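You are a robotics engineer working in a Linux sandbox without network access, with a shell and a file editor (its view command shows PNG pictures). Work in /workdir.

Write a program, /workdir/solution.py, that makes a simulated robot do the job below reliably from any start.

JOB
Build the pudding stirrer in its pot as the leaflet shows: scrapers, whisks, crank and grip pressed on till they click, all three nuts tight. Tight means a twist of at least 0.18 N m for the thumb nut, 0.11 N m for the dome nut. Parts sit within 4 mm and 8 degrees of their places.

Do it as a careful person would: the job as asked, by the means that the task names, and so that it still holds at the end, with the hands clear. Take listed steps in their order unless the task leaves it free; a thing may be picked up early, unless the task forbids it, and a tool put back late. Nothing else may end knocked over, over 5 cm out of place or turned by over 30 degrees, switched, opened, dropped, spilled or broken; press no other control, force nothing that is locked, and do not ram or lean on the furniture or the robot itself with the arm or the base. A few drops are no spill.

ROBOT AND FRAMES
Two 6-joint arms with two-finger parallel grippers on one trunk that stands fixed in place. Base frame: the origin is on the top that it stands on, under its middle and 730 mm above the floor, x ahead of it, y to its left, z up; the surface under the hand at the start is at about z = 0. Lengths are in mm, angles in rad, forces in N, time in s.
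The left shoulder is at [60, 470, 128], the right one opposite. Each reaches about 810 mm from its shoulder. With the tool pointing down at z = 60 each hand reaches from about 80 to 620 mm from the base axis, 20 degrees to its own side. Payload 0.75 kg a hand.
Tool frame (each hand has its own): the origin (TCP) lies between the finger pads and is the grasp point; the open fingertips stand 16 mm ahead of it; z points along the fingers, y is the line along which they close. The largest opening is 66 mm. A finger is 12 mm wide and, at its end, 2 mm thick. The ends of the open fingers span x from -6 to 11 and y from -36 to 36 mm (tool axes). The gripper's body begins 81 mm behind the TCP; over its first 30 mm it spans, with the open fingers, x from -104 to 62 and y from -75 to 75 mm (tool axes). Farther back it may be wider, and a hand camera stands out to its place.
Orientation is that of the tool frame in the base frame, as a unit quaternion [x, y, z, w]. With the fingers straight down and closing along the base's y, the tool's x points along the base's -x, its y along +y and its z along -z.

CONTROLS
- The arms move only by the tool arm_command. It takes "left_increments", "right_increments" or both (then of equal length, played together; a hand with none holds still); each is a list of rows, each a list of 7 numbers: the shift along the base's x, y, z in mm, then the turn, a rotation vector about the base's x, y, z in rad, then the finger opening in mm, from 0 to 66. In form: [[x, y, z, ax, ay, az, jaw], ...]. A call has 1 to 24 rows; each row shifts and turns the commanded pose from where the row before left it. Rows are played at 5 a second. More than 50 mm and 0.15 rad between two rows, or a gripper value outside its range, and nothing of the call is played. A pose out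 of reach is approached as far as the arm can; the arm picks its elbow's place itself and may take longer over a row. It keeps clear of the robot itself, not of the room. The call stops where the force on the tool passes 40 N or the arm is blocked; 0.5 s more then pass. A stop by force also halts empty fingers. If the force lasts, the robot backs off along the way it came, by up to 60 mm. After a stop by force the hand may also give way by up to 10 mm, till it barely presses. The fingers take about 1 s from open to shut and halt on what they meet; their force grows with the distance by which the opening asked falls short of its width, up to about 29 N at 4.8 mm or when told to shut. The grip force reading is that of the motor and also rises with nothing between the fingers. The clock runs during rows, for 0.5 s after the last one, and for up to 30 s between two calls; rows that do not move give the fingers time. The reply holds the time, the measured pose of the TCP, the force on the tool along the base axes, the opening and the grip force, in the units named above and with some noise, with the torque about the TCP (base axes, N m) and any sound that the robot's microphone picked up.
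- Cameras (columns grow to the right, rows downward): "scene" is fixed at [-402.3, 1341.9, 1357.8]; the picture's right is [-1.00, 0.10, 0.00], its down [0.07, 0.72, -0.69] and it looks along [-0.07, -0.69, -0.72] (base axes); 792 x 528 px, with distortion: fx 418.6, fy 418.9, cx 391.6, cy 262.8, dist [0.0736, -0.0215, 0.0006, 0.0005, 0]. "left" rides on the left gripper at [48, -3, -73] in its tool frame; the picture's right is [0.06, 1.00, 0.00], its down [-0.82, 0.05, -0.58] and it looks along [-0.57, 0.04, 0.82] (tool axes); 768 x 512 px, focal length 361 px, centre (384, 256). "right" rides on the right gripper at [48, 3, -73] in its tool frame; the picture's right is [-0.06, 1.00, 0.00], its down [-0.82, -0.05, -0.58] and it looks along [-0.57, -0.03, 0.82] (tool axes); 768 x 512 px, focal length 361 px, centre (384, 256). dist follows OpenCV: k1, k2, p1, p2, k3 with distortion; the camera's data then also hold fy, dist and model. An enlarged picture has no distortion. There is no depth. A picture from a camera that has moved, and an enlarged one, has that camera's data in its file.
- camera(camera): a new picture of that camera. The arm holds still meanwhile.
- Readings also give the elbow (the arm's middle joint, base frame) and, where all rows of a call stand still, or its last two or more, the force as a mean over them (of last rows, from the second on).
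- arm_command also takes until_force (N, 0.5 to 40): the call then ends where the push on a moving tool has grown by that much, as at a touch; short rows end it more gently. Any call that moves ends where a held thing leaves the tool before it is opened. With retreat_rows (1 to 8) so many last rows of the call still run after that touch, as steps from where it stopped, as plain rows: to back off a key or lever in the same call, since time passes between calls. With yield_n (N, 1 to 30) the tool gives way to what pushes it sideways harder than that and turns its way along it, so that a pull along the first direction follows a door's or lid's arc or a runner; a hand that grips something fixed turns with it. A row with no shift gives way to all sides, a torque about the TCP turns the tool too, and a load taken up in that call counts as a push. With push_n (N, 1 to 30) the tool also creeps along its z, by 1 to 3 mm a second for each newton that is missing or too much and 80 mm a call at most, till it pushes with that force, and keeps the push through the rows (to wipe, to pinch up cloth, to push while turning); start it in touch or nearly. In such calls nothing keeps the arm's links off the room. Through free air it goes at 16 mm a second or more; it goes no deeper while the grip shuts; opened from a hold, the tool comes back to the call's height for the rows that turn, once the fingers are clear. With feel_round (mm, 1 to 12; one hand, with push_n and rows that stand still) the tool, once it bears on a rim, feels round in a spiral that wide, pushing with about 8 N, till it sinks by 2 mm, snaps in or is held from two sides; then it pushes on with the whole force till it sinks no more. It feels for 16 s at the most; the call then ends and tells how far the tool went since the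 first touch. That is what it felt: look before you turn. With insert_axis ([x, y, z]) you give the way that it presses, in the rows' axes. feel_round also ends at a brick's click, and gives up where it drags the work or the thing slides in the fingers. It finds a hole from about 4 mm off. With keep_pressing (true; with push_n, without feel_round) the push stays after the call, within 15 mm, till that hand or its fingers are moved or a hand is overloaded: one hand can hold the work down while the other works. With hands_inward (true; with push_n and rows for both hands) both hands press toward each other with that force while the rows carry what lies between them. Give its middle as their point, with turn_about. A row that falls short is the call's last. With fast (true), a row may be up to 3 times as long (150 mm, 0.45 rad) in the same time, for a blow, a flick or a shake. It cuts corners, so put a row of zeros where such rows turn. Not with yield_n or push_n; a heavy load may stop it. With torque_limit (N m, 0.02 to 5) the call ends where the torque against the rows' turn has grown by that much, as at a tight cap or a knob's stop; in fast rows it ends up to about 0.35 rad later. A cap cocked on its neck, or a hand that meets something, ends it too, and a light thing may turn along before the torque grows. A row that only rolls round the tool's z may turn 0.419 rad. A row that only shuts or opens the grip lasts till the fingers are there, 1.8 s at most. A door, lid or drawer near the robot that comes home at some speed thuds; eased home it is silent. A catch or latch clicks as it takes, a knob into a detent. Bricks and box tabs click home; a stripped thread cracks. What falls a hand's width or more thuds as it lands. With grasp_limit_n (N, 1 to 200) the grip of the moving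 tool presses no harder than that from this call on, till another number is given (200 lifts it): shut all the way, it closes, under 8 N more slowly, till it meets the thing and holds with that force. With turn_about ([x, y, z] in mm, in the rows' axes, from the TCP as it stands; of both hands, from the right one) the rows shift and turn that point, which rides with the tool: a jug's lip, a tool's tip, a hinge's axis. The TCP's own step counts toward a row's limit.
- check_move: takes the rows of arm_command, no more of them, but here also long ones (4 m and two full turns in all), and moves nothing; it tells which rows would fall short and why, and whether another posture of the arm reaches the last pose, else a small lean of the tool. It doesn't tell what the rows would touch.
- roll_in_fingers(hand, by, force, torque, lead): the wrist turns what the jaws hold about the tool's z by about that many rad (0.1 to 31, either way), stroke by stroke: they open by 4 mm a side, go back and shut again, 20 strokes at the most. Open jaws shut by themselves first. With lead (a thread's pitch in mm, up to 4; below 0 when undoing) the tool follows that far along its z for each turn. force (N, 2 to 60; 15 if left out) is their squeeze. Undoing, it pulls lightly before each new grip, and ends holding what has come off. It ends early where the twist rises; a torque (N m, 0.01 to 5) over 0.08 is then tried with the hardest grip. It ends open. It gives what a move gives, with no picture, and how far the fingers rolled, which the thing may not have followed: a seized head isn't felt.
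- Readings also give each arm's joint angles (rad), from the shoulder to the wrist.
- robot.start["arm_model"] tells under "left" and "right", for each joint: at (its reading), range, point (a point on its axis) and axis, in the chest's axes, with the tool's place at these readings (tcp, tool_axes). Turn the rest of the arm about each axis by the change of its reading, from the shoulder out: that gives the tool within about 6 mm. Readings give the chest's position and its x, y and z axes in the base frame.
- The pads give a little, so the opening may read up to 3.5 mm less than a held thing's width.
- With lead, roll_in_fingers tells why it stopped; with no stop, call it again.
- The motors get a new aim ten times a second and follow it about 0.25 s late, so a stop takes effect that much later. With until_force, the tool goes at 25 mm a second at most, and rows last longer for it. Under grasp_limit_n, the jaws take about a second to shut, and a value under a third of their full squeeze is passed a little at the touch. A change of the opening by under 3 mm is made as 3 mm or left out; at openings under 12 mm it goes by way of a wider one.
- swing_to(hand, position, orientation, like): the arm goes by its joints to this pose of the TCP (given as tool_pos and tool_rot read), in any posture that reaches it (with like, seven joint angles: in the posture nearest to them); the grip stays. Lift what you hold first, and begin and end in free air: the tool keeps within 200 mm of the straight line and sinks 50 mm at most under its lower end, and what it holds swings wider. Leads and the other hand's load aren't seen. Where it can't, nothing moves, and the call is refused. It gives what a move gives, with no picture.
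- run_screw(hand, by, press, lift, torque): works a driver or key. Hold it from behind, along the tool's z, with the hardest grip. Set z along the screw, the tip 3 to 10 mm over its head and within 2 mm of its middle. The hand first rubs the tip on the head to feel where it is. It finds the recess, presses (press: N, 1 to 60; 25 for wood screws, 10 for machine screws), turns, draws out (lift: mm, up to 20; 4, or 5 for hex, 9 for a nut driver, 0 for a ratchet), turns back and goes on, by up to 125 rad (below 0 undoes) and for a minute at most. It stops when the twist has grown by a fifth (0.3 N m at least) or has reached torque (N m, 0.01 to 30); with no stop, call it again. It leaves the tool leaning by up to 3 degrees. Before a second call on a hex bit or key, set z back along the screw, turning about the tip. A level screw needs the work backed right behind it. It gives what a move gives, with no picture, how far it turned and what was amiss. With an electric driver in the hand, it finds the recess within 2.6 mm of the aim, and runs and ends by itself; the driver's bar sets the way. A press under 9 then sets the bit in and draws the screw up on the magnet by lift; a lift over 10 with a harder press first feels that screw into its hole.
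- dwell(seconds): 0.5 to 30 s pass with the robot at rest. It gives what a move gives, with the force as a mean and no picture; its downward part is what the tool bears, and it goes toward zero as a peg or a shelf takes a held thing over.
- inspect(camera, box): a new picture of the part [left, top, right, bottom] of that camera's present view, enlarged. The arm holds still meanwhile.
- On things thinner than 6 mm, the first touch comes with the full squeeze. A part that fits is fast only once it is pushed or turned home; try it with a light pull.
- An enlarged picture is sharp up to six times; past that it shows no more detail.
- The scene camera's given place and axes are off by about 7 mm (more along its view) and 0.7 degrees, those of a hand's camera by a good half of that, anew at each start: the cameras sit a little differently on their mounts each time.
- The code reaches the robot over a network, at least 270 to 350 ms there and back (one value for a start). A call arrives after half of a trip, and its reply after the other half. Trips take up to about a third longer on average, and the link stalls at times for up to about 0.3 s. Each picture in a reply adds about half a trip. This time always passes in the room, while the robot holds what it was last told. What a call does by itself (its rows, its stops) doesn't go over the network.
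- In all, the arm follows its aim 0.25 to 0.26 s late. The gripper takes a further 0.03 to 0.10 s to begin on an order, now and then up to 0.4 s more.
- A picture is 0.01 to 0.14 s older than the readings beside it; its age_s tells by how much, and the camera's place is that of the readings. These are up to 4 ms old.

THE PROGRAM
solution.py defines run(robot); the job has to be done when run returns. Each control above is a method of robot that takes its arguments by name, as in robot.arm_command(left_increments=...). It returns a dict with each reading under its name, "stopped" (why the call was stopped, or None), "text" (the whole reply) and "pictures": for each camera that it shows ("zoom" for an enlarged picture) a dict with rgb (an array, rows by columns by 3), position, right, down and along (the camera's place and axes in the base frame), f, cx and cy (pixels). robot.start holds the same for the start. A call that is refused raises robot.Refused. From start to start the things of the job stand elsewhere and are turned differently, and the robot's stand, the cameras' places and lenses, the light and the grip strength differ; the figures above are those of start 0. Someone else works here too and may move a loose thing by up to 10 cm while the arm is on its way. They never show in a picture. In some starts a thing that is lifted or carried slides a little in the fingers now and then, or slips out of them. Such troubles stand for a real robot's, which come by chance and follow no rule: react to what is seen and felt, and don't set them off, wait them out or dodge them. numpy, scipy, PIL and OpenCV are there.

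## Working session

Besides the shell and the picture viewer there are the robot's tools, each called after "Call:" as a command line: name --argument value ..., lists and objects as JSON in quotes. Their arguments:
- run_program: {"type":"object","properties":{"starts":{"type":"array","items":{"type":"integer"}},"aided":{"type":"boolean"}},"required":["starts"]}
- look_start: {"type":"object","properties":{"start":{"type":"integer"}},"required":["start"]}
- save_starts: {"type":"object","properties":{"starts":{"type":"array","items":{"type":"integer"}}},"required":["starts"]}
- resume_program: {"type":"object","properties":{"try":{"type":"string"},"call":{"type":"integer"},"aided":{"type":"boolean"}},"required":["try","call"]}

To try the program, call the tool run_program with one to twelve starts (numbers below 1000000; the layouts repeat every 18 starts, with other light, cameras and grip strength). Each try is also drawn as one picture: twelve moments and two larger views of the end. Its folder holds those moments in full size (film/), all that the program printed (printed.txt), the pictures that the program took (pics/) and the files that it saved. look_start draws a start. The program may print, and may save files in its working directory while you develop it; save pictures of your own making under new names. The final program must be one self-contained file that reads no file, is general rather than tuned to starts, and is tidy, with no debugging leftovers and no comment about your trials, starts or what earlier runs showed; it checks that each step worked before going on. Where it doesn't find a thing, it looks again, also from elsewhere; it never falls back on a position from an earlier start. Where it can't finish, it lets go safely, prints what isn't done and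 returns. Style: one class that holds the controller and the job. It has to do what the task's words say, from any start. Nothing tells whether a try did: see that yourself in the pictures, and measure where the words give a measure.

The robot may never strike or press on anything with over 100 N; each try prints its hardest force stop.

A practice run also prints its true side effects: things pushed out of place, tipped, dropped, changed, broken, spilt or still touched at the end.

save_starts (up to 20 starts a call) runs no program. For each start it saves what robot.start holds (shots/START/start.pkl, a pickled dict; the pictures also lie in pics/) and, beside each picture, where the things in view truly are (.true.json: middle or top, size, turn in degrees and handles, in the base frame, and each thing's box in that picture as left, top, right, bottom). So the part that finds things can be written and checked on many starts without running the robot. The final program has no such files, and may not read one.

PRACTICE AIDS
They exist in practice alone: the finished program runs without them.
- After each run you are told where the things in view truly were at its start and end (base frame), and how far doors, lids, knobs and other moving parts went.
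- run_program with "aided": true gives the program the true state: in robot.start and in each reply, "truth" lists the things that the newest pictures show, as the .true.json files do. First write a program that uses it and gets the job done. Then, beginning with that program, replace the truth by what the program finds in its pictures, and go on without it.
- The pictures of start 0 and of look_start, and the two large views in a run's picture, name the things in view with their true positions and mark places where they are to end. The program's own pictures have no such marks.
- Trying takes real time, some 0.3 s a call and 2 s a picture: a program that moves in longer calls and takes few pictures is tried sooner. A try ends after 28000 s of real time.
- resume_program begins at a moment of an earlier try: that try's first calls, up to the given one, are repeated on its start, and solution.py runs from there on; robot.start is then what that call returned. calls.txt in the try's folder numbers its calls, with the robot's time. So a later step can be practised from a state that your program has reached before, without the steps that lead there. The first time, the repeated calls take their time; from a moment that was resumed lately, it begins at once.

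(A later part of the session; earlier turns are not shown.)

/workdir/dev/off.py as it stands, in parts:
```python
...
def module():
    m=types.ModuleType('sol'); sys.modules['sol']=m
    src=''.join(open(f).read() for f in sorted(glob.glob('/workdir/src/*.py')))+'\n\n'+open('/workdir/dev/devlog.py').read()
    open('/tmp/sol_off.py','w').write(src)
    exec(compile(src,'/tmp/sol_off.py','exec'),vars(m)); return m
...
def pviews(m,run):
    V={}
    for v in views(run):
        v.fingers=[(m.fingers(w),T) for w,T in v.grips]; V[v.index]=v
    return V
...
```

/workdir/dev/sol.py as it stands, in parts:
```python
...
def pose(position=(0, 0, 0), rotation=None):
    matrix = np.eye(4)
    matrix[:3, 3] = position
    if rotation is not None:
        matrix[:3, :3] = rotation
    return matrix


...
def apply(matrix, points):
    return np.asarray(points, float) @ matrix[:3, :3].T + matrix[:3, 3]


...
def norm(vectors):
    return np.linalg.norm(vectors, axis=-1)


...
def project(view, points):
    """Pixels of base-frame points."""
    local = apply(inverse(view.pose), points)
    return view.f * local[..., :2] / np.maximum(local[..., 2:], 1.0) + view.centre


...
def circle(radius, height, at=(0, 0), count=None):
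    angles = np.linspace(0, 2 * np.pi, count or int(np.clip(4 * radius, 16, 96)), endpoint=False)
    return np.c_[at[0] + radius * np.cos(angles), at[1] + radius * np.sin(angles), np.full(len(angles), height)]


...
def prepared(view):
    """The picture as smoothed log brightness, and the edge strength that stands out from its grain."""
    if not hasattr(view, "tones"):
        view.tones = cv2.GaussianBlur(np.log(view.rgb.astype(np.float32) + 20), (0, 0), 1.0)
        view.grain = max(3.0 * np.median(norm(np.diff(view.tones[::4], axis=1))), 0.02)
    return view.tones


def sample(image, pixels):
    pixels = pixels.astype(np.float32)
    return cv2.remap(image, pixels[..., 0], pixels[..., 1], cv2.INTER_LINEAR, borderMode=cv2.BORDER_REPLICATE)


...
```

View /workdir/pics/m1.png

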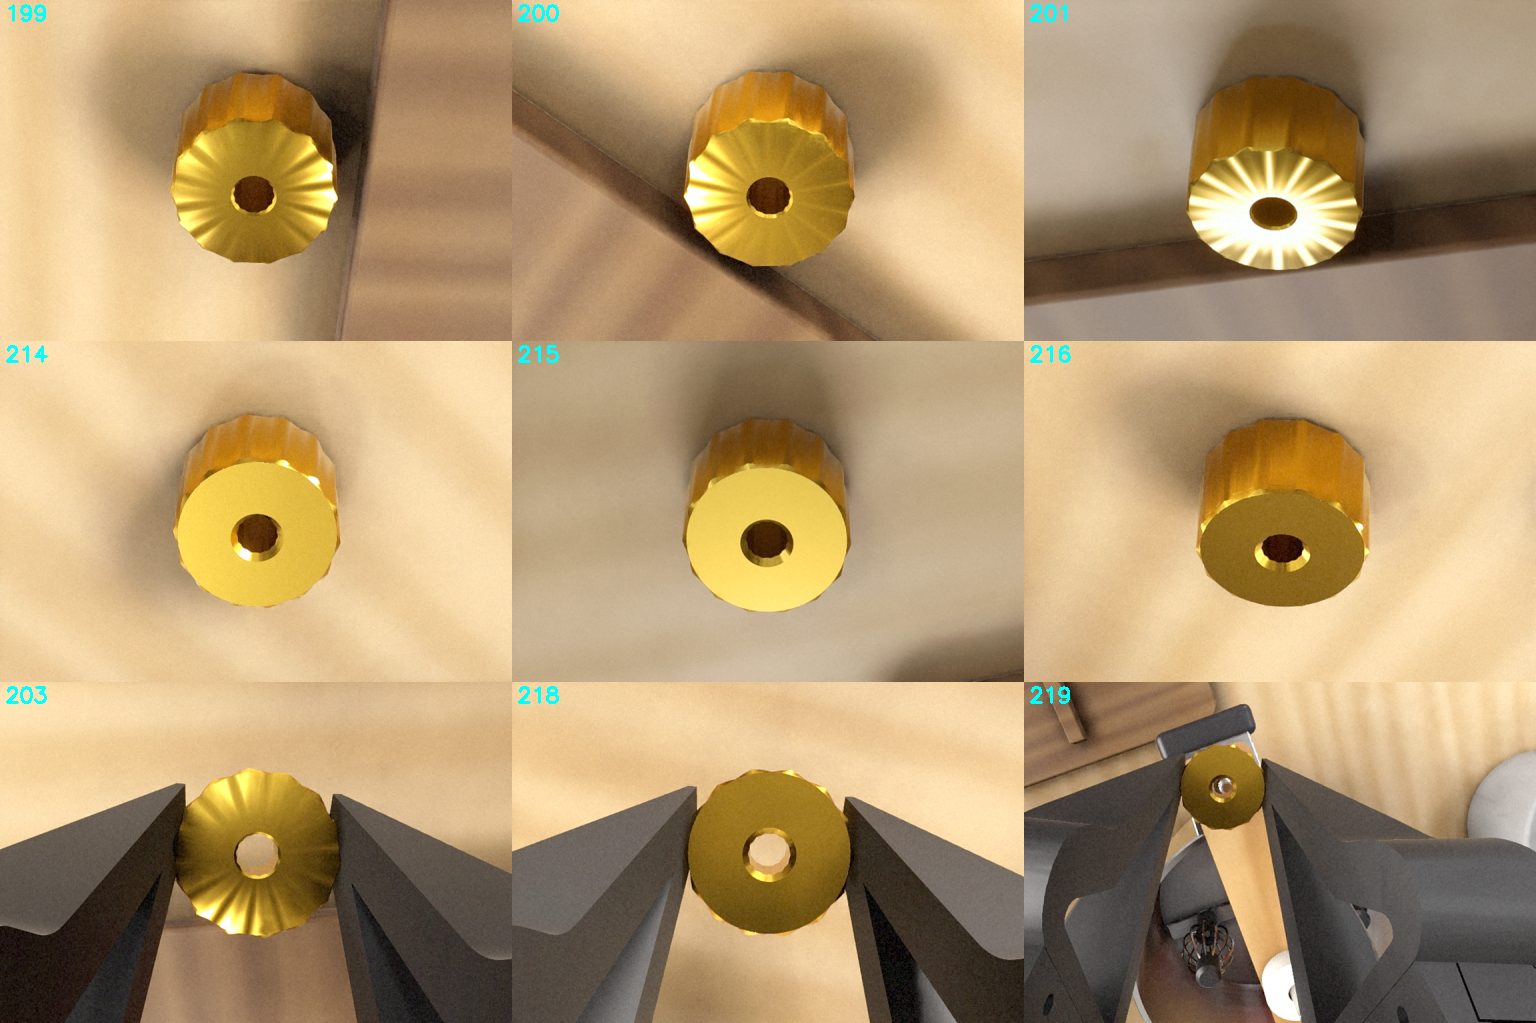

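```bash
cd /workdir && cat src/60_measuring.py src/62_finding.py; sed -n 70,177p src/25_parts.py
```

```text
    # ------------------------------------------------------------ measuring parts

    def members(self, part):
        """A part and all that rides on it; the paddle turns freely, so it is no member of the pot."""
        return [part] + [member for other in self.parts if other.base is part and other.kind != "paddle"
                         for member in self.members(other)]

    def outline(self, part):
        """The shape of a part with its members."""
        members = self.members(part)
        return BODIES[part.kind] if len(members) == 1 else shape(
            *[moved(BODIES[member.kind], inverse(part.place) @ member.place) for member in members], spacing=2)

    def neighbours(self, part):
        """The other parts that may hide some of a part."""
        body, members = BODIES[part.kind], self.members(part)
        return [(BODIES[other.kind], other.place) for other in self.parts if other not in members and
                norm((other.place - part.place)[:2, 3]) < 40 + 1.3 * (BODIES[other.kind].radius + body.radius)]

    def put(self, part, place):
        """Keep a new pose for a part, and move along what is fitted to it. A seat on a peg only changes in height."""
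        part.place = place
        if part.base:
            seat = inverse(part.base.place) @ place
            part.seat = shift(z=(seat - part.seat)[2, 3]) @ part.seat if part.kind in PEGGED else seat
        for other in self.parts:
            if other.base is part:
                self.put(other, place @ other.seat)

    def measure(self, part, margin=12.0):
        """Look at a part from several sides; tells whether it is near the place where it was thought to be."""
        self.put(part, part.place)
        body, others, place, pot = self.outline(part), self.neighbours(part), part.place, self.the("pot")
        in_pot = norm((place - pot.place)[:2, 3]) < 70 and place[2, 3] < 60
        loose = not part.base and part is not pot
        for _ in range(3):
            slopes, screens = ((55, 68, 80), ()) if in_pot else ((42, 58, 78), others)
            aim, views = place, self.look_at(body, place, margin, slopes, screens)
            resting = apply(aim, body.corners)[:, 2].min() < 25 or abs(afloat(part.kind, aim, self.supports)) < 3
            if not loose:
                place, score = fit_standing(part.kind, body, aim, views, others)
            elif views and resting:
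                place, score = fit_shape(body, aim, views, others, 5.0)
                place, score = fit_closely(part.kind, place if score > LIKELY else aim, views, self.supports, others)
            else:
                place, score = fit_aloft(part.kind, aim, views, others)
            if score < LIKELY:
                return False
            if norm(apply(place, body.middle) - apply(aim, body.middle)) < 9:
                break
        self.put(part, facing(place, pot.place[:3, 0]) if loose and part.kind == "paddle" else place)
        return True

    def locate(self, part):
        """Measure where a part is, after a search if need be; tells how far off it was thought to be."""
        middle, before = BODIES[part.kind].middle, part.place
        found = self.measure(part)
        if part.base and not found:
            self.locate(self.the("pot"))
            if not self.measure(part, 60.0):
                part.base = part.base if part.done else None
                raise Trouble(f"the {part.kind} is not to be seen on its seat")
        elif not found:
            self.search(part)
        return norm((apply(part.place, middle) - apply(before, middle))[:2])

    def arrive(self, hand, part, tool):
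        """Travel to a pose near a part, and make sure that the part has not been moved meanwhile."""
        arm, body = self.arms[hand], self.outline(part)
        self.travel(hand, tool, rest=2)
        if arm.held:
            arm.held.place = self.tool(hand) @ arm.hold
        view = self.close_up(hand, body, part.place)
        if not view or fit_shape(body, part.place, [view], self.neighbours(part), 1.5, UNMOVED)[1] < LIKELY:
            if self.locate(part) > 1.5:
                raise Trouble(f"the {part.kind} has been moved")
            self.travel(hand, tool, rest=2)

    def measure_held(self, hand, *helpers, known=False):
        """Measure how a part sits in the fingers; tells how far off that was thought to be.

        A hold that is known from a better view is only given up for one that fits clearly better.
        """
        def fit(guess, reach, play, doubt=0.0):
            place, match = fit_shape(body, guess, views, others, reach, play, tool)
            return place, match - doubt

        arm, tool = self.arms[hand], self.tool(hand)
        part, body = arm.held, BODIES[arm.held.kind]
        part.place = tool @ arm.hold
        views = [view for view in (self.close_up(each, body, part.place, 14.0) for each in (hand, *helpers)) if view]
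        tool, others = views[0].tool, self.neighbours(part)
        fits = [fit(fit(tool @ arm.hold, 2.5, UNPITCHED)[0], 0.8, HELD), fit(tool @ arm.hold, 2.5, HELD, 0.02)]
        for slide, pitch in product((0, 5, 10), (0, 0.2, -0.2)) if max(fits[0][1], fits[1][1]) < 0.48 else ():
            slipped = tool @ shift(z=slide) @ about(PAD, turn(pitch * Y)) @ arm.hold
            fits += [fit(slipped, 4.0, HELD, 0.05), fit(slipped, 4.0, SLIPPED, 0.12)]
        if known:
            fits.append((tool @ arm.hold, fit(tool @ arm.hold, 0.6, STILL)[1] + 0.07))
        part.place, score = max(fits, key=lambda each: each[1])
        if score < 0.3:
            raise Trouble(f"the {part.kind} does not sit in the fingers as it should")
        before, arm.hold = arm.hold, inverse(tool) @ part.place
        return norm((arm.hold - before)[:3, 3])

    # ------------------------------------------------------------ finding parts

    def spots(self):
        """Points spread over all of the table that the hands reach."""
        points = np.array(list(product(range(-60, 661, 20), range(-640, 641, 20), [12.0])))
        reach = np.min([norm((points - arm.base[:3, 3])[:, :2]) for arm in self.arms.values()], axis=0)
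        return points[(reach > 110) & (reach < 680)]

    def screens(self):
        """The large things that hide parts of the table."""
        return self.fixtures + [(BODIES[part.kind], part.place) for part in self.parts if part.kind == "pot"]

    def overviews(self, spots):
        """Pictures from high up, enough of them to show each of some spots three times."""
        random, options, chosen, views = self.random, [], [], []
        screens = self.screens()
        while len(options) < 500:
            hand, target, yaw = random.choice(HANDS), random.choice(spots), random.uniform(-np.pi, np.pi)
            eye = target + random.uniform(300, 430) * unit(Z - random.uniform(0.05, 0.6) * level(yaw))
            tool = self.looking_at(hand, target, eye, row=115)
            joints = joints_for(self.arms[hand], tool)
            if easy(joints) and tool[0, 3] > 110 and tool[2, 3] > 215 and abs(joints[5]) < 1.8:
                view = SimpleNamespace(pose=tool @ self.arms[hand].mount, f=FOCAL, centre=PICTURE / 2,
                                       fingers=[(fingers(OPEN), tool)])
                seen = shown(view, spots, screens)
                options.append(SimpleNamespace(hand=str(hand), tool=tool, joints=joints, seen=seen))
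        wanted = np.ones(len(spots))
        while options and len(chosen) < 26:
            best = max(options, key=lambda each: each.seen @ wanted)
            if best.seen @ wanted < 0.012 * len(spots):
                break
            options = [each for each in options if each is not best]
            if self.is_free(best.hand, best.joints, self.obstacles(), 40.0):
                chosen.append(best)
                options = [each for each in options if norm((each.tool - best.tool)[:3, 3]) > 45]
                wanted[best.seen] *= 0.4 * (wanted[best.seen] > 0.2)
        for hand, arm in self.arms.items():
            stops = [each for each in chosen if each.hand == hand]
            while stops:
                best = min(stops, key=lambda each: np.abs((each.joints - arm.joints) / JOINT_STEP).max())
                stops = [each for each in stops if each is not best]
                self.park(OTHER[hand])
                arm.jaw = arm.jaw if arm.held else OPEN
                self.travel(hand, best.tool, rest=2)
                views.append(self.photograph(hand))
        return views

    def survey(self, leaflet):
        """Find the boards and all parts, and level the calibrated frame on the table."""
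        self.grounds = [(TABLE, pose())]
        self.fixtures = [(LEAFLET, leaflet), (WALL_BEHIND_LEAFLET, shift(leaflet[0, 3])), (TRUNK, pose())]
        self.fixtures += [(ARM_FOOT, shift(*arm.shoulder[:2, 3])) for arm in self.arms.values()]
        spots, views = np.array([spot for spot in self.spots() if spot[0] > 50]), []
        for _ in range(3):
            views += self.overviews(spots)
            field = evidence(views, spots, self.fixtures)
            finds = candidates(field, ["pot"], self.supports)[:1] + candidates(field, BOARDS, self.supports)[:2]
            if len(finds) == 3 and min(find.score for find in finds) > LIKELY:
                break
        else:
            raise Trouble("the pot and the two boards are not to be seen")
        motion = levelling(np.vstack([apply(find.place, oblong(200, 200, 0)) for find in finds]))
        for arm in self.arms.values():
            arm.base = motion @ arm.base
        for view in views:
            view.pose, view.fingers = motion @ view.pose, [(body, motion @ place) for body, place in view.fingers]
        pot, *boards = [shift(*(motion @ find.place)[:2, 3]) @ turn(heading(find.place[:3, 0]) * Z) for find in finds]
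        self.grounds += [(BODIES[find.kind], board) for find, board in zip(finds[1:], boards)]
        self.parts = [Part("pot", facing(pot, -Y))]
        self.find_parts(evidence(views, spots, self.screens()))

    def find_parts(self, field):
        """Take each loose part to be where it shows best; those in doubt are then looked at closely.

        From afar, other pale parts can pass for a crank that has fallen over, so that is left to a search.
        """
        doubtful = []
        for kind in [kind for kind in LOOKS if kind in KINDS and kind != "pot"]:
            finds = [find for find in candidates(field, [kind], self.supports, self.obstacles())
                     if kind != "crank" or find.place[2, 2] > 0.9]
            rivals = finds[LOOKS[kind].count:][:2]
            for k in range(LOOKS[kind].count):
                self.parts.append(Part(kind, finds[k].place if k < len(finds) else shift(z=-300)))
                if k >= len(finds) or finds[k].score < max([0.45] + [find.score for find in rivals]) + 0.15:
                    doubtful.append((self.parts[-1], rivals))
        for part, rivals in doubtful:
            self.insist(lambda: self.measure(part) or self.found_among(part, rivals) or self.search(part))
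        self.stands = [(BULKS["bridge"], self.the("bridge").place)]

    def apart_from(self, part):
        """The placed bodies that neither are a part nor rest on it."""
        riders = [other for each in self.parts if each.base is part for other in self.members(each)]
        return self.obstacles(part, *riders)

    def found_among(self, part, finds):
        """Look closely at some candidates for a part; tells whether one of them has turned out to be it."""
        last, others = part.place, self.apart_from(part)
        for find in finds:
            if not overlaps(part.kind, find.place, others):
                self.put(part, facing(find.place, last[:3, 0]) if KINDS[part.kind].symmetry == 2 else find.place)
                if self.measure(part) and not overlaps(part.kind, part.place, others):
                    return True
                self.put(part, last)
        return False

    def search(self, part):
        """Look for a part round the spot where it was, then all over the table; beside the pot, and on it."""
        spots = self.spots()
        spots[:, 2] += floor(self.supports, spots)
        for radius, beside in ((130, True), (130, False), (260, True), (np.inf, True), (np.inf, False)):
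            screens = self.screens() if beside and part.kind != "pot" else self.fixtures
            near = spots[norm((spots - part.place[:3, 3])[:, :2]) < radius]
            views = self.overviews(near) if len(near) else []
            if views and self.found_among(part, candidates(evidence(views, near, screens), [part.kind], self.supports,
                                                           self.apart_from(part))[:3]):
                return
        raise Trouble(f"the {part.kind} is nowhere to be seen")
POT_ROOM = shape(lathe((86, 0), (86, RIM)), block(272, 48, 66, 103), spacing=5)
POT_SHADOW = shape(lathe((86, 0), (86, RIM)), block(272, 48, 0, 103), spacing=5)
POT_TOPS = (shape(lathe((86, 0), (86, RIM + 2)), spacing=5), shape(block(170, 32, 0, RIM + 12), spacing=5))

# width: between the pads, held from above. top, side, bottom: the height on the part that the pads' middle takes
# when the fingers come from there. clear: how far over its seat it is carried. entry: how far over its seat it meets
# its peg or rim. symmetry: 0 for a round part.
KINDS = {name: SimpleNamespace(**dict(zip(("width", "top", "side", "bottom", "clear", "entry", "symmetry"), sizes)))
         for name, *sizes in (
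             ("pot", None, None, None, None, None, None, 2),
             ("paddle", 10, 85, None, None, 105, 79, 2),
             ("scraper", 13, 40, 13, 8, 78, 22, 2),
             ("whisk", 15, 57.5, 9, 8, 78, 18.5, 0),
             ("bridge", 32, 6.5, None, None, 66, 47, 2),
             ("bush", 32, 16.8, 16, 3.5, 62, 46, 0),
             ("thumb nut", 27, 7.5, 7, 6, 35, 11, 0),
             ("lid", 22, 16, None, None, 62, 12, 1),
             ("crank", 24, 7.5, 3.9, 3.9, 45, 25, 1),
             ("dome nut", 26, 7.5, 7, 4, 35, 12, 0),
             ("grip", 27, 33, 9, 6, 48, 26, 0))}

# count: how many there are. tilts: in degrees, at which it can lie.
# tint: what its red, green and blue are weighed by, so that it comes out at about 1 against its surroundings.
PLAIN, GREY, BLACK, WHITE = (0, 0, 0), (-0.8, 0, 1.3), (-0.7, -1.3, 1.3), (-0.8, 0, 1.5)
RED, BRASS, BEECH = (1.2, -1.2, 0), (0, 1.6, -1.6), (0, 7.6, -5.9)
LOOKS = {name: SimpleNamespace(count=count, tilts=tilts, tint=np.float32(tint))
         for name, count, tilts, tint in (
             ("narrow board", 1, [0], PLAIN),
             ("wide board", 1, [0], PLAIN),
             ("pot", 1, [0], PLAIN),
             ("paddle", 1, [0], GREY),
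             ("bridge", 1, [0], PLAIN),
             ("lid", 2, [0], PLAIN),
             ("crank", 1, [0, 90, -90, 180], GREY),
             ("scraper", 2, [0, 90, 180], RED),
             ("thumb nut", 2, [0, 90], BRASS),
             ("bush", 1, [0, 90, 180], WHITE),
             ("dome nut", 1, [0, 90, 180], BLACK),
             ("whisk", 2, [0, 90, 108], BLACK),
             ("grip", 1, [0, 86], BEECH))}


def holds(kind, way, pitch=0.0, height=None):
    """Tool poses on a part, in its frame, with the fingers coming from its top, side or bottom."""
    sizes = KINDS[kind]
    if getattr(sizes, way) is None:
        return []
    pad = CRANK_BAR if kind == "crank" and way != "top" else (0, KNOB * (kind == "lid"), height or getattr(sizes, way))
    if kind == "crank" and way == "side":
        return [tool_pose(pad, yaw, np.pi / 2) @ turn(end * np.pi / 2 * Z) @ turn(pitch * Y) @ pose(-PAD)
                for yaw in YAWS[6::12] for end in ENDS]
    if kind in ("scraper", "bridge", "crank"):
        yaws = YAWS[::6] if way == "side" else YAWS[::12]
    else:
        yaws = YAWS
    leans = {"top": [0], "side": [np.pi / 2, -np.pi / 2], "bottom": [np.pi]}[way]
    on_tool = PAD * (0, 0, 1) if way == "top" and kind.endswith("nut") else PAD
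    return [tool_pose(pad, yaw, lean + pitch) @ pose(-on_tool) for yaw in yaws for lean in leans]


def turned(kind, seats):
    """Seats, each in all the turns that look alike for this kind of part."""
    count = KINDS[kind].symmetry or 16
    return [seat @ turn(2 * np.pi * k / count * Z) for seat in seats for k in range(count)]


def squeezed(kind, hold):
    """A part's pose on the tool once the pads have turned it square to them and drawn it to their middle."""
    by_bar = kind == "crank" and hold[2, 2] > -0.5
    if by_bar or kind in ("scraper", "bridge"):
        face = max(hold[:3, :3].T, key=lambda axis: abs(axis[1]))
        hold = about(PAD, swing(face, np.sign(face[1]) * Y)) @ hold
    else:
        hold = about(PAD, swing(hold[:3, 2], hold[:3, 2] * (1, 0, 1))) @ hold
    return shift(y=-apply(hold, CRANK_BAR if by_bar else (0, KNOB * (kind == "lid"), 0))[1]) @ hold


def span_between(kind, hold, depth=18.0):
    """How wide a part is between the pads, down to some depth, given its pose on the tool."""
    points = apply(hold, BULKS[kind].points)
    near = (np.abs(points - (PAD[0], 0, depth - 16)) < (9, OPEN / 2, 16)).all(1)
    return 2 * np.abs(points[near, 1]).max() if near.any() else 0.0


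# ---------------------------------------------------------------- the gripper, in the tool's frame

PAD, TIP, PAD_GIVE = np.array([4.5, 0.0, 11.0]), np.array([5.5, 0.0, 16.0]), 1.3
NUT_DEPTH = 19.5
FINGER = ((-72, -20, 20, 7.5, 28), (-50, -28.5, 29.5, 6.9, 28), (-20, -16, 19, 3.8, 21), (0, -7, 13, 1.7, 10.5),
          (16, 0, 10, 0, 2))


@lru_cache(maxsize=None)
def fingers(opening):
    """The two fingers and their rail."""
    pair = [solid(*[oblong(x1 - x0, y1 - y0, z, at=((x0 + x1) / 2, end * (opening + y0 + y1) / 2))
                    for z, x0, x1, y0, y1 in FINGER]) for end in ENDS]
    return shape(*pair, block(42, 152, -102, -72))


HOUSING = shape(block(70, 152, -103, -90), block(42, 20, -93, -71, at=(41, 0)), block(80, 66, -235, -100, at=(-5, 0)),
                solid(oblong(76, 56, -137, at=(-75, 0)), oblong(76, 56, -112, at=(-75, 0)),
                      oblong(14, 56, -92, at=(-99, 0))), spacing=3)
ROLLING_HAND = shape(lathe((56, -72), (56, -50), (22, 16)), lathe((84, -103), (84, -71)),
                     lathe((118, -137), (118, -92)), lathe((58, -235), (58, -137)), spacing=4)
ARM_LINK = shape(block(70, 80, -30, FOREARM), spacing=8)
```

```bash
cd /workdir && cat src/30_fitting.py; grep -n "^def \|^[A-Z_, ]* = " src/00_geometry.py src/20_shapes.py src/35_finding.py; sed -n '/^def resting/,/^def /p;/^def rests/,/^def /p' src/35_finding.py
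```

```text
# ---------------------------------------------------------------- fitting shapes to pictures

# How far a pose may be off: three shifts, then three turns.
LOOSE, STANDING = (20, 20, 20, 0.5, 0.5, 0.5), (10, 10, 1.5, 0.015, 0.015, 0.2)
UNMOVED, THREADED = (1, 1, 1, 0.02, 0.02, 0.02), (2, 2, 1, 0.005, 0.005, 0.001)
HELD, UNPITCHED = (2.5, 1.2, 1.5, 0.02, 0.12, 0.06), (2.5, 1.2, 1.5, 0.02, 0.01, 0.06)
RESTING, SLIPPED = (10, 10, 4, 0.2, 0.2, 0.2), (3, 2, 3, 0.15, 0.25, 0.1)
STILL = (0.1, 0.1, 0.1, 0.002, 0.002, 0.002)
LIKELY, SURE = 0.38, 0.55


def prepared(view):
    """The picture as smoothed log brightness, and the edge strength that stands out from its grain."""
    if not hasattr(view, "tones"):
        view.tones = cv2.GaussianBlur(np.log(view.rgb.astype(np.float32) + 20), (0, 0), 1.0)
        view.grain = max(3.0 * np.median(norm(np.diff(view.tones[::4], axis=1))), 0.02)
    return view.tones


def sample(image, pixels):
    pixels = pixels.astype(np.float32)
    return cv2.remap(image, pixels[..., 0], pixels[..., 1], cv2.INTER_LINEAR, borderMode=cv2.BORDER_REPLICATE)


def seen_edges(body, place, view, others=(), most=350):
    """The edge points of a placed body that a picture shows, with their pixels and normals there."""
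    eye = view.pose[:3, 3]
    own_eye = apply(inverse(place), eye)
    facing = np.einsum("nkj,nj->nk", body.normals, own_eye - body.points) > 0
    chosen = np.flatnonzero((facing[:, 0] != facing[:, 1]) | (facing[:, 0] & body.sharp))
    pixels = project(view, apply(place, body.points[chosen]))
    chosen = chosen[((pixels > 3) & (pixels < PICTURE - 4)).all(1)]
    chosen = chosen[::len(chosen) // most + 1]
    for other, there in ((body, place), *others, *view.fingers):
        back = inverse(there)
        chosen = chosen[~hidden_by(other, apply(back @ place, body.points[chosen]), apply(back, eye))]
    points = apply(place, body.points[chosen])
    pixels = project(view, points)
    along = project(view, points + 0.1 * body.tangents[chosen] @ place[:3, :3].T) - pixels
    scale = view.f / np.maximum(apply(inverse(view.pose), points)[:, 2], 1.0)
    return SimpleNamespace(points=points, pixels=pixels, normals=unit(along)[:, ::-1] * (1, -1),
                           weights=body.lengths[chosen] * norm(along) / (0.1 * scale))


def edge_candidates(view, edges, span):
    """Offsets and strengths of the picture's edges across each edge point."""
    steps = np.arange(-span, span + 1.0)
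    across = edges.pixels[:, None] + steps[:, None] * edges.normals[:, None]
    aside = edges.normals[:, None, ::-1] * (2.0, -2.0)
    profile = sum(sample(prepared(view), across + side * aside) for side in (-1, 0, 1)) / 3
    slope = norm(profile[:, 2:] - profile[:, :-2]) / 2
    before, here, after = slope[:, :-2], slope[:, 1:-1], slope[:, 2:]
    peak = (here > before) & (here >= after)
    offsets = steps[2:-2] + peak * 0.5 * (after - before) / np.maximum(2 * here - before - after, 1e-9)
    return offsets, peak * here ** 2 / (here ** 2 + view.grain ** 2)


def fit_shape(body, place, views, others=(), reach=3.0, play=LOOSE, axes=None):
    """Refine a pose on the pictures' edges; returns it with the share of edges that agree.

    play is how far the pose is expected to be off, along and about the given axes. Each
    picture may also slide a little, for what the calibration leaves over.
    """
    axes = np.eye(3) if axes is None else axes[:3, :3]
    stiffness = np.r_[1 / np.array(play, float) ** 2, np.full(2 * len(views), 1 / 0.25 ** 2)]
    total, score = np.zeros(len(stiffness)), 0.0
    for width in [reach / 1.8 ** k for k in range(9) if reach / 1.8 ** k > 0.3] + [0.22, 0.18]:
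        middle, blocks = apply(place, body.middle), []
        for k, view in enumerate(views):
            edges = seen_edges(body, place, view, others)
            if len(edges.points) < 5:
                continue
            sight = edges.points - view.pose[:3, 3]
            normal = unit(np.cross(sight, edges.normals[:, ::-1] * (1, -1) @ view.pose[:3, :2].T))
            normal *= np.sign((normal * (edges.normals @ view.pose[:3, :2].T)).sum(1))[:, None]
            per_mm = ((project(view, edges.points + 0.1 * normal) - edges.pixels) * edges.normals).sum(1) / 0.1
            spread = np.maximum(width, 0.9 / per_mm)
            offsets, strengths = edge_candidates(view, edges, int(np.median(per_mm * (2.5 * spread + 0.6))) + 3)
            rows = np.zeros((len(normal), len(total)))
            rows[:, :6] = np.c_[normal @ axes, np.cross(edges.points - middle, normal) @ axes]
            rows[:, 6 + 2 * k:8 + 2 * k] = edges.normals
            blocks.append((rows, offsets / per_mm[:, None], strengths, spread, edges.weights / edges.weights.sum()))
        if not blocks:
            return place, 0.0
        total_before, step = np.r_[total[:6], np.zeros(len(total) - 6)], np.r_[np.zeros(6), total[6:]]
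        for _ in range(4):
            system, pull, scores = np.diag(stiffness), -stiffness * total_before, []
            for rows, offsets, strengths, spread, weights in blocks:
                likely = strengths * np.exp(-0.5 * ((offsets - (rows @ step)[:, None]) / spread[:, None]) ** 2)
                best = likely.argmax(1)[:, None]
                likely, offset = (np.take_along_axis(values, best, 1)[:, 0] for values in (likely, offsets))
                weight = 40 * weights * likely / (likely + 0.25) / spread ** 2
                system, pull = system + rows.T @ (rows * weight[:, None]), pull + rows.T @ (weight * offset)
                scores.append(weights @ likely)
            step, score = np.linalg.solve(system, pull), np.sum(scores) / len(views)
        total = total_before + step
        place = pose(axes @ step[:3]) @ about(middle, turn(axes @ step[3:6])) @ place
    return place, score


src/00_geometry.py:22:X, Y, Z = np.eye(3)
src/00_geometry.py:25:def pose(position=(0, 0, 0), rotation=None):
src/00_geometry.py:33:def shift(x=0.0, y=0.0, z=0.0):
src/00_geometry.py:37:def turn(vector):
src/00_geometry.py:42:def nudge(step):
src/00_geometry.py:47:def inverse(matrix):
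src/00_geometry.py:52:def apply(matrix, points):
src/00_geometry.py:56:def rotation_between(first, second):
src/00_geometry.py:61:def norm(vectors):
src/00_geometry.py:65:def unit(vectors):
src/00_geometry.py:70:def wrap(angle, period=2 * np.pi):
src/00_geometry.py:74:def heading(vector):
src/00_geometry.py:78:def angle_between(first, second):
src/00_geometry.py:82:def swing(first, second):
src/00_geometry.py:87:def about(point, motion):
src/00_geometry.py:92:def level(angle):
src/00_geometry.py:97:def tool_pose(position, yaw, lean=0.0):
src/00_geometry.py:104:HANDS = ("left", "right")
src/00_geometry.py:105:OTHER = {"left": "right", "right": "left"}
src/00_geometry.py:106:ELBOW_SET, UPPER_ARM, FOREARM, HAND_LENGTH = 59.55, 300.0, 300.0, 199.8
src/00_geometry.py:107:JOINT_LOW = np.array([-2.9, -1.7, 0.45, -2.8, 0.25, -2.93])
src/00_geometry.py:108:JOINT_HIGH = np.array([2.9, 1.14, 2.75, 2.8, 2.1, 2.93])
src/00_geometry.py:109:FRICTION_BAND = np.array([2.5, 12.0, 6.0, 2.5, 3.0, 2.5]) / 1000
src/00_geometry.py:110:WRIST_FRICTION = 0.09
src/00_geometry.py:111:JOINT_STIFFNESS = np.array([250, 480, 420, 100, 100, 20]) * 1000.0
src/00_geometry.py:112:PITCH_JOINTS = np.array([0, 1, 1, 0, 1, 0])
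src/00_geometry.py:113:STROKE = np.array([8, 14, 18, -14, -24, 14]) / 1000
src/00_geometry.py:114:JOINT_STEP = np.array([0.08, 0.07, 0.09, 0.14, 0.14, 0.14])
src/00_geometry.py:115:SHOULDER = np.eye(6)[1]
src/00_geometry.py:116:OPEN, FREE_AIR = 66.0, 22.0
src/00_geometry.py:117:PICTURE, FOCAL = np.array([768, 512]), 361.4
src/00_geometry.py:120:def chain(side, joints):
src/00_geometry.py:131:def jacobian(side, joints, point=None):
src/00_geometry.py:138:def solve_chain(side, tool):
src/00_geometry.py:154:def true_tool(arm, joints):
src/00_geometry.py:159:def read_tool(arm, joints):
src/00_geometry.py:164:def joints_for(arm, tool):
src/00_geometry.py:173:def easy(joints):
src/00_geometry.py:178:def strain(joints):
src/20_shapes.py:3:def circle(radius, height, at=(0, 0), count=None):
src/20_shapes.py:8:def oblong(length, width, height, corner=0.0, at=(0, 0)):
src/20_shapes.py:16:def solid(*rings, drawn=True):
src/20_shapes.py:29:def lathe(*profile, at=(0, 0)):
src/20_shapes.py:35:def block(length, width, low, high, corner=0.0, at=(0, 0), bevel=0.0):
src/20_shapes.py:44:def mark(outline, normal):
src/20_shapes.py:52:def shape(*pieces, spacing=1.5):
src/20_shapes.py:72:def moved(body, place):
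src/20_shapes.py:81:def depth_inside(body, points):
src/20_shapes.py:87:def hidden_by(body, points, eye):
src/20_shapes.py:98:def clearance(body, place, others, enough=30.0):
src/35_finding.py:3:CELL, LAYER, LAYERS = 2.5, 5.0, 28
src/35_finding.py:4:BRIDGE_STAND = 18
src/35_finding.py:7:def shown(view, points, screens, margin=25):
src/35_finding.py:17:def crests(tones, grain, spread):
src/35_finding.py:26:def tints(view, pixels):
src/35_finding.py:36:def laid_flat(view, screens):
src/35_finding.py:49:def evidence(views, spots, screens):
src/35_finding.py:64:def stencil(body, rest):
src/35_finding.py:76:def core(kind):
src/35_finding.py:83:def rests(kind, supports):
src/35_finding.py:97:def matches(field, kind, supports):
src/35_finding.py:128:def sweep(body, guesses, views, others=()):
src/35_finding.py:156:def fit_standing(kind, body, place, views, others):
src/35_finding.py:166:def in_sight(body, place, views, others):
src/35_finding.py:172:def askew(kind, place, views, others, rises, most):
src/35_finding.py:181:def fit_aloft(kind, place, views, others):
src/35_finding.py:191:def colour_score(kind, place, views):
src/35_finding.py:197:def overlaps(kind, place, others):
src/35_finding.py:203:def floor(supports, points):
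src/35_finding.py:210:def afloat(kind, place, supports):
src/35_finding.py:216:def fit_resting(kind, guess, views, supports, others):
src/35_finding.py:226:def fit_loose(kind, place, views, supports, others=()):
src/35_finding.py:244:def slot_score(place, views):
src/35_finding.py:252:def fit_closely(kind, place, views, supports, others):
src/35_finding.py:268:def candidates(field, kinds, supports, others=()):
src/35_finding.py:284:def levelling(feet):
src/35_finding.py:290:def facing(place, direction):
def rests(kind, supports):
    """The ways in which a part can lie with its middle over the origin: pairs of a pose and the yaws to turn it by."""
    body, symmetry = BULKS[kind], KINDS[kind].symmetry if kind in KINDS else 2
    heights = {0} if kind == "pot" else {round(support.high[2]) for support, _ in supports}
    for tilt, height in product(LOOKS[kind].tilts, sorted(heights | {BRIDGE_STAND * (kind == "bridge")})):
        period = 2 * np.pi if tilt % 180 else symmetry and 2 * np.pi / symmetry
        for roll in (0, np.pi / 2) if symmetry == 2 and tilt % 180 else (0,):
            tips = np.linspace(-0.3, 0.3, 21) if kind == "crank" else [0]
            tilted = max((turn(tip * Y) @ turn(np.radians(tilt) * X) @ turn(roll * Z) for tip in tips),
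                         key=lambda each: apply(each, body.corners - body.middle)[:, 2].min())
            yield (shift(*-apply(tilted, body.middle)[:2], height - apply(tilted, body.corners)[:, 2].min()) @ tilted,
                   np.linspace(0, period, int(period * body.radius / 5.5) + 1, endpoint=False))


def matches(field, kind, supports):
```

```bash
cd /workdir && sed -n 1,35p src/35_finding.py; sed -n 154,283p src/35_finding.py; cat dev/off.py
```

```text
# ---------------------------------------------------------------- finding shapes

CELL, LAYER, LAYERS = 2.5, 5.0, 28
BRIDGE_STAND = 18


def shown(view, points, screens, margin=25):
    """Which points a picture shows from steeply above, past the fingers and other screening bodies."""
    eye, pixels = view.pose[:3, 3], project(view, points)
    seen = ((pixels > margin) & (pixels < PICTURE - margin)).all(1) & (unit(eye - points)[:, 2] > 0.72)
    for body, place in (*view.fingers, *screens):
        back = inverse(place)
        seen[seen] = ~hidden_by(body, apply(back, points[seen]), apply(back, eye))
    return seen


def crests(tones, grain, spread):
    """A picture's edges, blurred a little, as complex numbers: their strength, and twice the angle of their normal."""
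    edges = ((cv2.Sobel(tones, -1, 1, 0, scale=1 / 8) + 1j * cv2.Sobel(tones, -1, 0, 1, scale=1 / 8)) ** 2).sum(2)
    strength, angle = np.abs(edges), np.angle(edges) / 2
    here, across = np.dstack(np.indices(edges.shape)[::-1]), np.dstack([np.cos(angle), np.sin(angle)])
    edges *= (strength > sample(strength, here + across)) & (strength > sample(strength, here - across))
    return ndimage.gaussian_filter(2.2 * spread * edges / (strength + grain ** 2), spread)


def tints(view, pixels):
    """By how much some pixels are lighter than their surroundings, as logarithms of red, green and blue."""
    step = round(4 * view.f / FOCAL)
    if not hasattr(view, "around"):
        coarse = np.ascontiguousarray(view.rgb[step // 2::step, step // 2::step])
        view.around = cv2.medianBlur(coarse, 21).astype(np.float32)
    here = np.maximum(np.exp(sample(prepared(view), pixels)) - 20, 0)
    return np.log((here + 4) / (sample(view.around, pixels / step - 0.5) + 4))




def fit_standing(kind, body, place, views, others):
    """Fit an upright part, with all that rides on it; where that is in doubt, it may have been turned further."""
    fits = [fit_shape(body, place, views, others, 5.0, STANDING)]
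    if views and fits[0][1] < SURE:
        far = np.pi if kind == "crank" else 0.4 * bool(KINDS[kind].symmetry)
        turns = [place @ turn(yaw * Z) for yaw in np.arange(-far, far + 0.01, 2.5 / body.radius)]
        fits += [fit_shape(body, guess, views, others, 2.0, STANDING) for guess in sweep(body, turns, views, others)]
    return max(fits, key=lambda fit: fit[1])


def in_sight(body, place, views, others):
    """What a match counts for: less than 1 where other bodies would hide over half of a body's edges."""
    left, whole = (sum(seen_edges(body, place, view, each).weights.sum() for view in views) for each in (others, ()))
    return min(2 * left / max(whole, 1), 1)


def askew(kind, place, views, others, rises, most):
    """The likeliest poses of a part that has come to rest tilted, higher or lower than it is placed."""
    body, twists = BODIES[kind], (0, 0.17, -0.17) if KINDS[kind].symmetry else (0,)
    tips = [angle * level(yaw) for angle in np.arange(0, most, 0.28)
            for yaw in np.linspace(0, 2 * np.pi, int(22 * np.sin(angle)) + 1, endpoint=False)]
    return sweep(body, [shift(z=rise) @ about(apply(place, body.middle), turn(tip) @ turn(twist * Z)) @ place
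                        for tip, twist, rise in product(tips, twists, rises)], views, others)


def fit_aloft(kind, place, views, others):
    """Fit a part that has been let go of on other parts."""
    body = BODIES[kind]
    fits = [fit_shape(body, place, views, others, 5.0)]
    if views and fits[0][1] < SURE:
        fits += [fit_shape(body, guess, views, others, 2.5)
                 for guess in askew(kind, place, views, others, (0, 6, -6), 0.9)]
    return max(((place, match * in_sight(body, place, views, others)) for place, match in fits), key=lambda fit: fit[1])


def colour_score(kind, place, views):
    """How well the pictures show a part's colour where it is placed, up to 1."""
    inside = apply(place, core(kind))
    return np.mean([np.clip(tints(view, project(view, inside)[None]) @ LOOKS[kind].tint, -0.5, 1) for view in views])


def overlaps(kind, place, others):
    """Whether a placed part would lie within one of some other placed bodies."""
    inside = apply(place, core(kind))
    return any((depth_inside(body, apply(inverse(there), inside)) > -4).mean() > 0.2 for body, there in others)


def floor(supports, points):
    """The height of the support under each of some points."""
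    points = points * (1, 1, 0) + 2 * Z
    return np.max([np.where(depth_inside(body, apply(inverse(place), points)) > 0, body.high[2], 0.0)
                   for body, place in supports], axis=0)


def afloat(kind, place, supports):
    """How far a placed part is over its supports."""
    points = apply(place, BULKS[kind].corners)
    return (points[:, 2] - floor(supports, points)).min()


def fit_resting(kind, guess, views, supports, others):
    """Fit a loose part. Its match is that of its edges, as far as others leave them in sight; its score also
    counts its colour and how it is borne."""
    place, match = fit_shape(BODIES[kind], guess, views, others, 3.5, RESTING)
    match *= in_sight(BODIES[kind], place, views, others) if others else 1
    unborne = abs(afloat(kind, place, supports)) - (12 if kind == "bridge" else 4)
    score = match + 0.4 * colour_score(kind, place, views) - np.clip(0.04 * unborne, 0, 0.2)
    return SimpleNamespace(kind=kind, place=place, match=match, score=score)


def fit_loose(kind, place, views, supports, others=()):
    """Fit a part that may lie otherwise than guessed; of a whisk, just one of the dark ends may have been matched."""
    def best(guesses):
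        finds = [fit_resting(kind, guess, views, supports, others) for guess in guesses]
        return max(finds, key=lambda find: find.score)

    spot = apply(place, BODIES[kind].middle)
    if len(LOOKS[kind].tilts) == 1:
        return best([place] + [place @ turn(np.pi / 2 * Z)] * (kind == "paddle"))
    lying = [shift(*spot[:2]) @ turn(yaw * Z) @ rest for rest, yaws in rests(kind, supports) for yaw in yaws
             if abs(apply(rest, BODIES[kind].middle)[2] - spot[2]) < 45]
    find = best([place, about(spot, turn(np.pi * Z)) @ place, *(sweep(BODIES[kind], lying, views) if lying else ())])
    if kind == "whisk" and find.match < SURE and abs(find.place[2, 2]) < 0.5:
        return best([find.place, find.place @ shift(z=45), find.place @ shift(z=-45),
                     *(about(apply(find.place, end * Z), turn(np.pi * Z)) @ find.place for end in (10, 55))])
    return find


def slot_score(place, views):
    """A scraper's ends look alike but for the slot: whether the pictures show that where it is placed."""
    points = apply(place, np.outer((-11, -10, 10, 11, -4, -2, 2, 4), X))
    reds = [sample(prepared(view), project(view, points)[None])[0, :, 0] for view in views
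            if unit(place[:3, 3] - view.pose[:3, 3]) @ place[:3, 2] > 0.25]
    return np.clip(np.mean([red[:4] - red[4:] for red in reds]) - 0.09, -0.08, 0.1) if reds else 0.0


def fit_closely(kind, place, views, supports, others):
    """Fit a loose part to enlarged pictures; it may also lie end for end, or askew on something."""
    finds, tilts = [fit_loose(kind, place, views, supports, others)], LOOKS[kind].tilts
    flips = [np.radians(tilt) for tilt in tilts if tilt % 180 == 0 and len(tilts) > 1]
    for flip, tip in product(flips, (0 * Z, 0.4 * Z, -0.4 * Z, 0.25 * X, -0.25 * X)):
        guess = finds[0].place @ about(BODIES[kind].middle, turn(flip * Y) @ turn(tip))
        finds.append(fit_resting(kind, guess, views, supports, others))
    find = max(finds, key=lambda find: find.score)
    if flips and find.match < SURE and colour_score(kind, find.place, views) > 0.15:
        finds += [fit_resting(kind, guess, views, supports, others)
                  for guess in askew(kind, find.place, views, others, (0, 4), np.pi)]
    find = max(finds, key=lambda find: find.score + 0.01 * find.place[:3, 2] @ place[:3, 2]
               + (slot_score(find.place, views) if kind == "scraper" else 0))
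    return find.place, min(find.match, 0.3 + 2 * colour_score(kind, find.place, views)) if flips else find.match


def candidates(field, kinds, supports, others=()):
    """Where parts of some kinds may lie, apart from each other and from some placed bodies; best first."""
    finds, kept = [], []
    for kind in kinds:
        places = [place for place in matches(field, kind, supports) if not overlaps(kind, place, others)]
        for place in places[:9 if len(LOOKS[kind].tilts) > 1 else 4]:
            middle = apply(place, BODIES[kind].middle)
            views = sorted((view for view in field.views if shown(view, middle[None], field.screens)[0]),
                           key=lambda view: norm(view.pose[:3, 3] - middle))[:8 if kind in BOARDS else 4]
            finds += [fit_loose(kind, place, views, supports)] if views else []
    for find in sorted(finds, key=lambda find: -find.score):
        if not overlaps(find.kind, find.place, [*others, *((BULKS[each.kind], each.place) for each in kept)]):
            kept.append(find)
    return kept


"""offline helper: builds a controller at a moment of a run without a robot"""
import sys,pickle,os,types
sys.path.insert(0,'/workdir/dev')
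from tools import *
def module():
    m=types.ModuleType('sol'); sys.modules['sol']=m
    src=''.join(open(f).read() for f in sorted(glob.glob('/workdir/src/*.py')))+'\n\n'+open('/workdir/dev/devlog.py').read()
    open('/tmp/sol_off.py','w').write(src)
    exec(compile(src,'/tmp/sol_off.py','exec'),vars(m)); return m
class Fake:
    class Refused(Exception): pass
    def __init__(s,start): s.start=start
    def check_move(s,**k): return {'text':''}
def at(run,ck,call=None,m=None):
    m=m or module(); L,_=load(run)
    b=m.StirrerBuilder(Fake(dict(L[0][2],pictures={h:dict(position=[0,0,0],right=[1,0,0],down=[0,1,0],along=[0,0,1]) for h in ('left','right')})))
    m.restore(b,pickle.load(open(f'{run}/ck_{ck}.pkl','rb')))
    if call:
        r=[l[2] for l in L[:call+1] if 'left_joint angles' in l[2]][-1]; b.take_readings(r)
    b.note=lambda *t:print(*t)
    return b,m,L
def layout(m,s):
    """uncalibrated controller with the true parts of a saved start"""
    st=pickle.load(open(f'/workdir/shots/{s}/start.pkl','rb')); b=m.StirrerBuilder(Fake(st))
    T=json.load(open(f'/workdir/shots/{s}/pics/000_scene.true.json'))['things']
    b.parts=[m.Part(m.NAMES[t['name']],m.true_guesses(t)[0]) for t in T if t['name'] in m.NAMES]
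    b.y0=b.the('paddle').place[1,3]-275
    n=np.array([.866,0,-.5]); a=m.unit(np.cross(n,m.Z)); b.plane=m.pose((637,b.y0,133),np.c_[a,np.cross(n,a),n]); m.true_fixtures(b)
    return b
def pviews(m,run):
    V={}
    for v in views(run):
        v.fingers=[(m.fingers(w),T) for w,T in v.grips]; V[v.index]=v
    return V
import re
def fits(run,kind,n=3):
    """(call, view indices, score, position, tilt, yaw) of logged fits"""
    out={}
    for l in open(run+'/out.txt'):
        g=re.match(r'\[(\d+) \d+s\]\s+fit %s \[([\d, ]+)\] (\S+) at \[([^\]]+)\].* tilt (\S+) yaw (\S+)'%kind,l)
        if g and len(g[2].split(','))==n:
            k=tuple(map(int,g[2].split(','))); e=(int(g[1]),k,float(g[3]),np.array(g[4].split(),float),float(g[5]),float(g[6]))
            if k not in out or e[2]>out[k][2]: out[k]=e
    return list(out.values())
```

```bash
cd /workdir && cat > /tmp/q.py <<'E'
import sys; sys.path.insert(0,'/workdir/dev')
from off import *
m=module()
def fluting(place,view):
    rings=np.array([m.apply(place,m.circle(r,13.9,count=96)) for r in (7.5,8.5,9.5,10.5)])
    t=m.sample(m.prepared(view),m.project(view,rings.reshape(-1,3)).reshape(4,96,2))[...,:2].mean((0,2))
    f=np.abs(np.fft.rfft(t))/48
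    return f
rows=[]
for run in sorted(glob.glob('runs/04[58]_*')+glob.glob('runs/05*')):
    if not os.path.exists(run+'/out.txt'): continue
    try: V=pviews(m,run)
    except Exception as e: continue
    for l in open(run+'/out.txt'):
        g=re.match(r'\[(\d+) \d+s\]\s+close thumb nut \[([\d, ]+)\] (\S+) at \[([^\]]+)\].* tilt (\S+) yaw (\S+)',l)
        if g and float(g[3])>0.5 and float(g[5])<6:
            p=m.pose(np.array(g[4].split(),float)); out=[]
            for i in map(int,g[2].split(',')):
                try: f=fluting(p,V[i])
                except Exception: continue
                out.append((round(float(np.linalg.norm(f[9:34])),3),int(f[9:].argmax()+9)))
                V[i].__dict__.pop('tones',None); V[i].__dict__.pop('_rgb',None)
            if out: rows.append((np.mean([o[0] for o in out]),run[5:],g[2],out))
rows.sort()
print(len(rows))
for r in rows[:14]+rows[-3:]: print('%.3f'%r[0],*r[1:])
E
time python3 /tmp/q.py
```

```text
107
0.004 055_start1035 214, 215, 216 [(0.003, 25), (0.002, 26), (0.007, 14)]
0.040 045_start201 209, 210, 211 [(0.076, 14), (0.008, 16), (0.035, 14)]
0.072 051_start1015 239, 240, 241 [(0.018, 14), (0.107, 16), (0.09, 14)]
0.088 048_start1005 184, 185, 186 [(0.023, 14), (0.143, 15), (0.099, 16)]
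0.092 053_start1028 162, 163, 164 [(0.129, 16), (0.094, 15), (0.053, 15)]
0.096 051_start1009 173, 174, 175 [(0.035, 15), (0.171, 14), (0.083, 15)]
0.097 051_start1018 233, 234, 235 [(0.07, 28), (0.11, 15), (0.11, 14)]
0.098 055_start1034 250, 251, 252 [(0.032, 14), (0.092, 15), (0.17, 15)]
0.102 053_start1025 207, 208, 209 [(0.027, 15), (0.168, 16), (0.111, 14)]
0.103 051_start1018 265, 266, 267 [(0.075, 27), (0.116, 15), (0.118, 14)]
0.103 055_start1034 48, 49, 50 [(0.04, 14), (0.104, 14), (0.166, 15)]
0.104 051_start1014 199, 200, 201 [(0.178, 15), (0.072, 15), (0.061, 15)]
0.104 045_start198 182, 183, 184 [(0.15, 15), (0.143, 28), (0.02, 14)]
0.105 050_start1012 173, 174, 175 [(0.176, 15), (0.047, 14), (0.091, 16)]
0.205 045_start198 166, 167, 168 [(0.217, 14), (0.304, 14), (0.095, 16)]
0.234 045_start209 284, 285, 286 [(0.334, 14), (0.179, 15), (0.19, 15)]
0.236 055_start1030 215, 216, 217 [(0.219, 14), (0.199, 15), (0.291, 14)]
real	0m13.130s
user	0m11.248s
sys	0m0.948s
```

```bash
cd /workdir && for r in runs/04[58]_* runs/05*; do [ -f $r/out.txt ] && awk '/=== STEP/{if(n)printf "%d ",n; n=0} /pull_tight/{n++} END{if(n)printf "%d ",n}' $r/out.txt; done | tr ' ' '\n' | sort -n | uniq -c; for r in runs/04[58]_* runs/05*; do [ -f $r/out.txt ] && tail -1 $r/out.txt | grep -o '^\[[0-9]* [0-9]*s' ; done | awk '{print $2+0}' | sort -n | tail -12 | tr '\n' ' '; grep -n "def project" -A8 src/*.py; sed -n 3,7p src/20_shapes.py; sed -n 52,55p src/00_geometry.py; cat dev/part.py
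```

```text
    135 1
      4 2
      1 3
      1 168
3259 3278 3362 3418 3557 3602 3658 3778 4274 5717 6350 16656 src/10_calibration.py:7:def project(view, points):
src/10_calibration.py-8-    """Pixels of base-frame points."""
src/10_calibration.py-9-    local = apply(inverse(view.pose), points)
src/10_calibration.py-10-    return view.f * local[..., :2] / np.maximum(local[..., 2:], 1.0) + view.centre
src/10_calibration.py-11-
src/10_calibration.py-12-
src/10_calibration.py-13-def plane_to_pixels(view, plane):
src/10_calibration.py-14-    """The homography from a plane's x and y to a picture."""
src/10_calibration.py-15-    return lens(view) @ (inverse(view.pose) @ plane)[:3, [0, 1, 3]]
def circle(radius, height, at=(0, 0), count=None):
    angles = np.linspace(0, 2 * np.pi, count or int(np.clip(4 * radius, 16, 96)), endpoint=False)
    return np.c_[at[0] + radius * np.cos(angles), at[1] + radius * np.sin(angles), np.full(len(angles), height)]


def apply(matrix, points):
    return np.asarray(points, float) @ matrix[:3, :3].T + matrix[:3, 3]


def run(robot):
    run_steps(start(robot),3)
```

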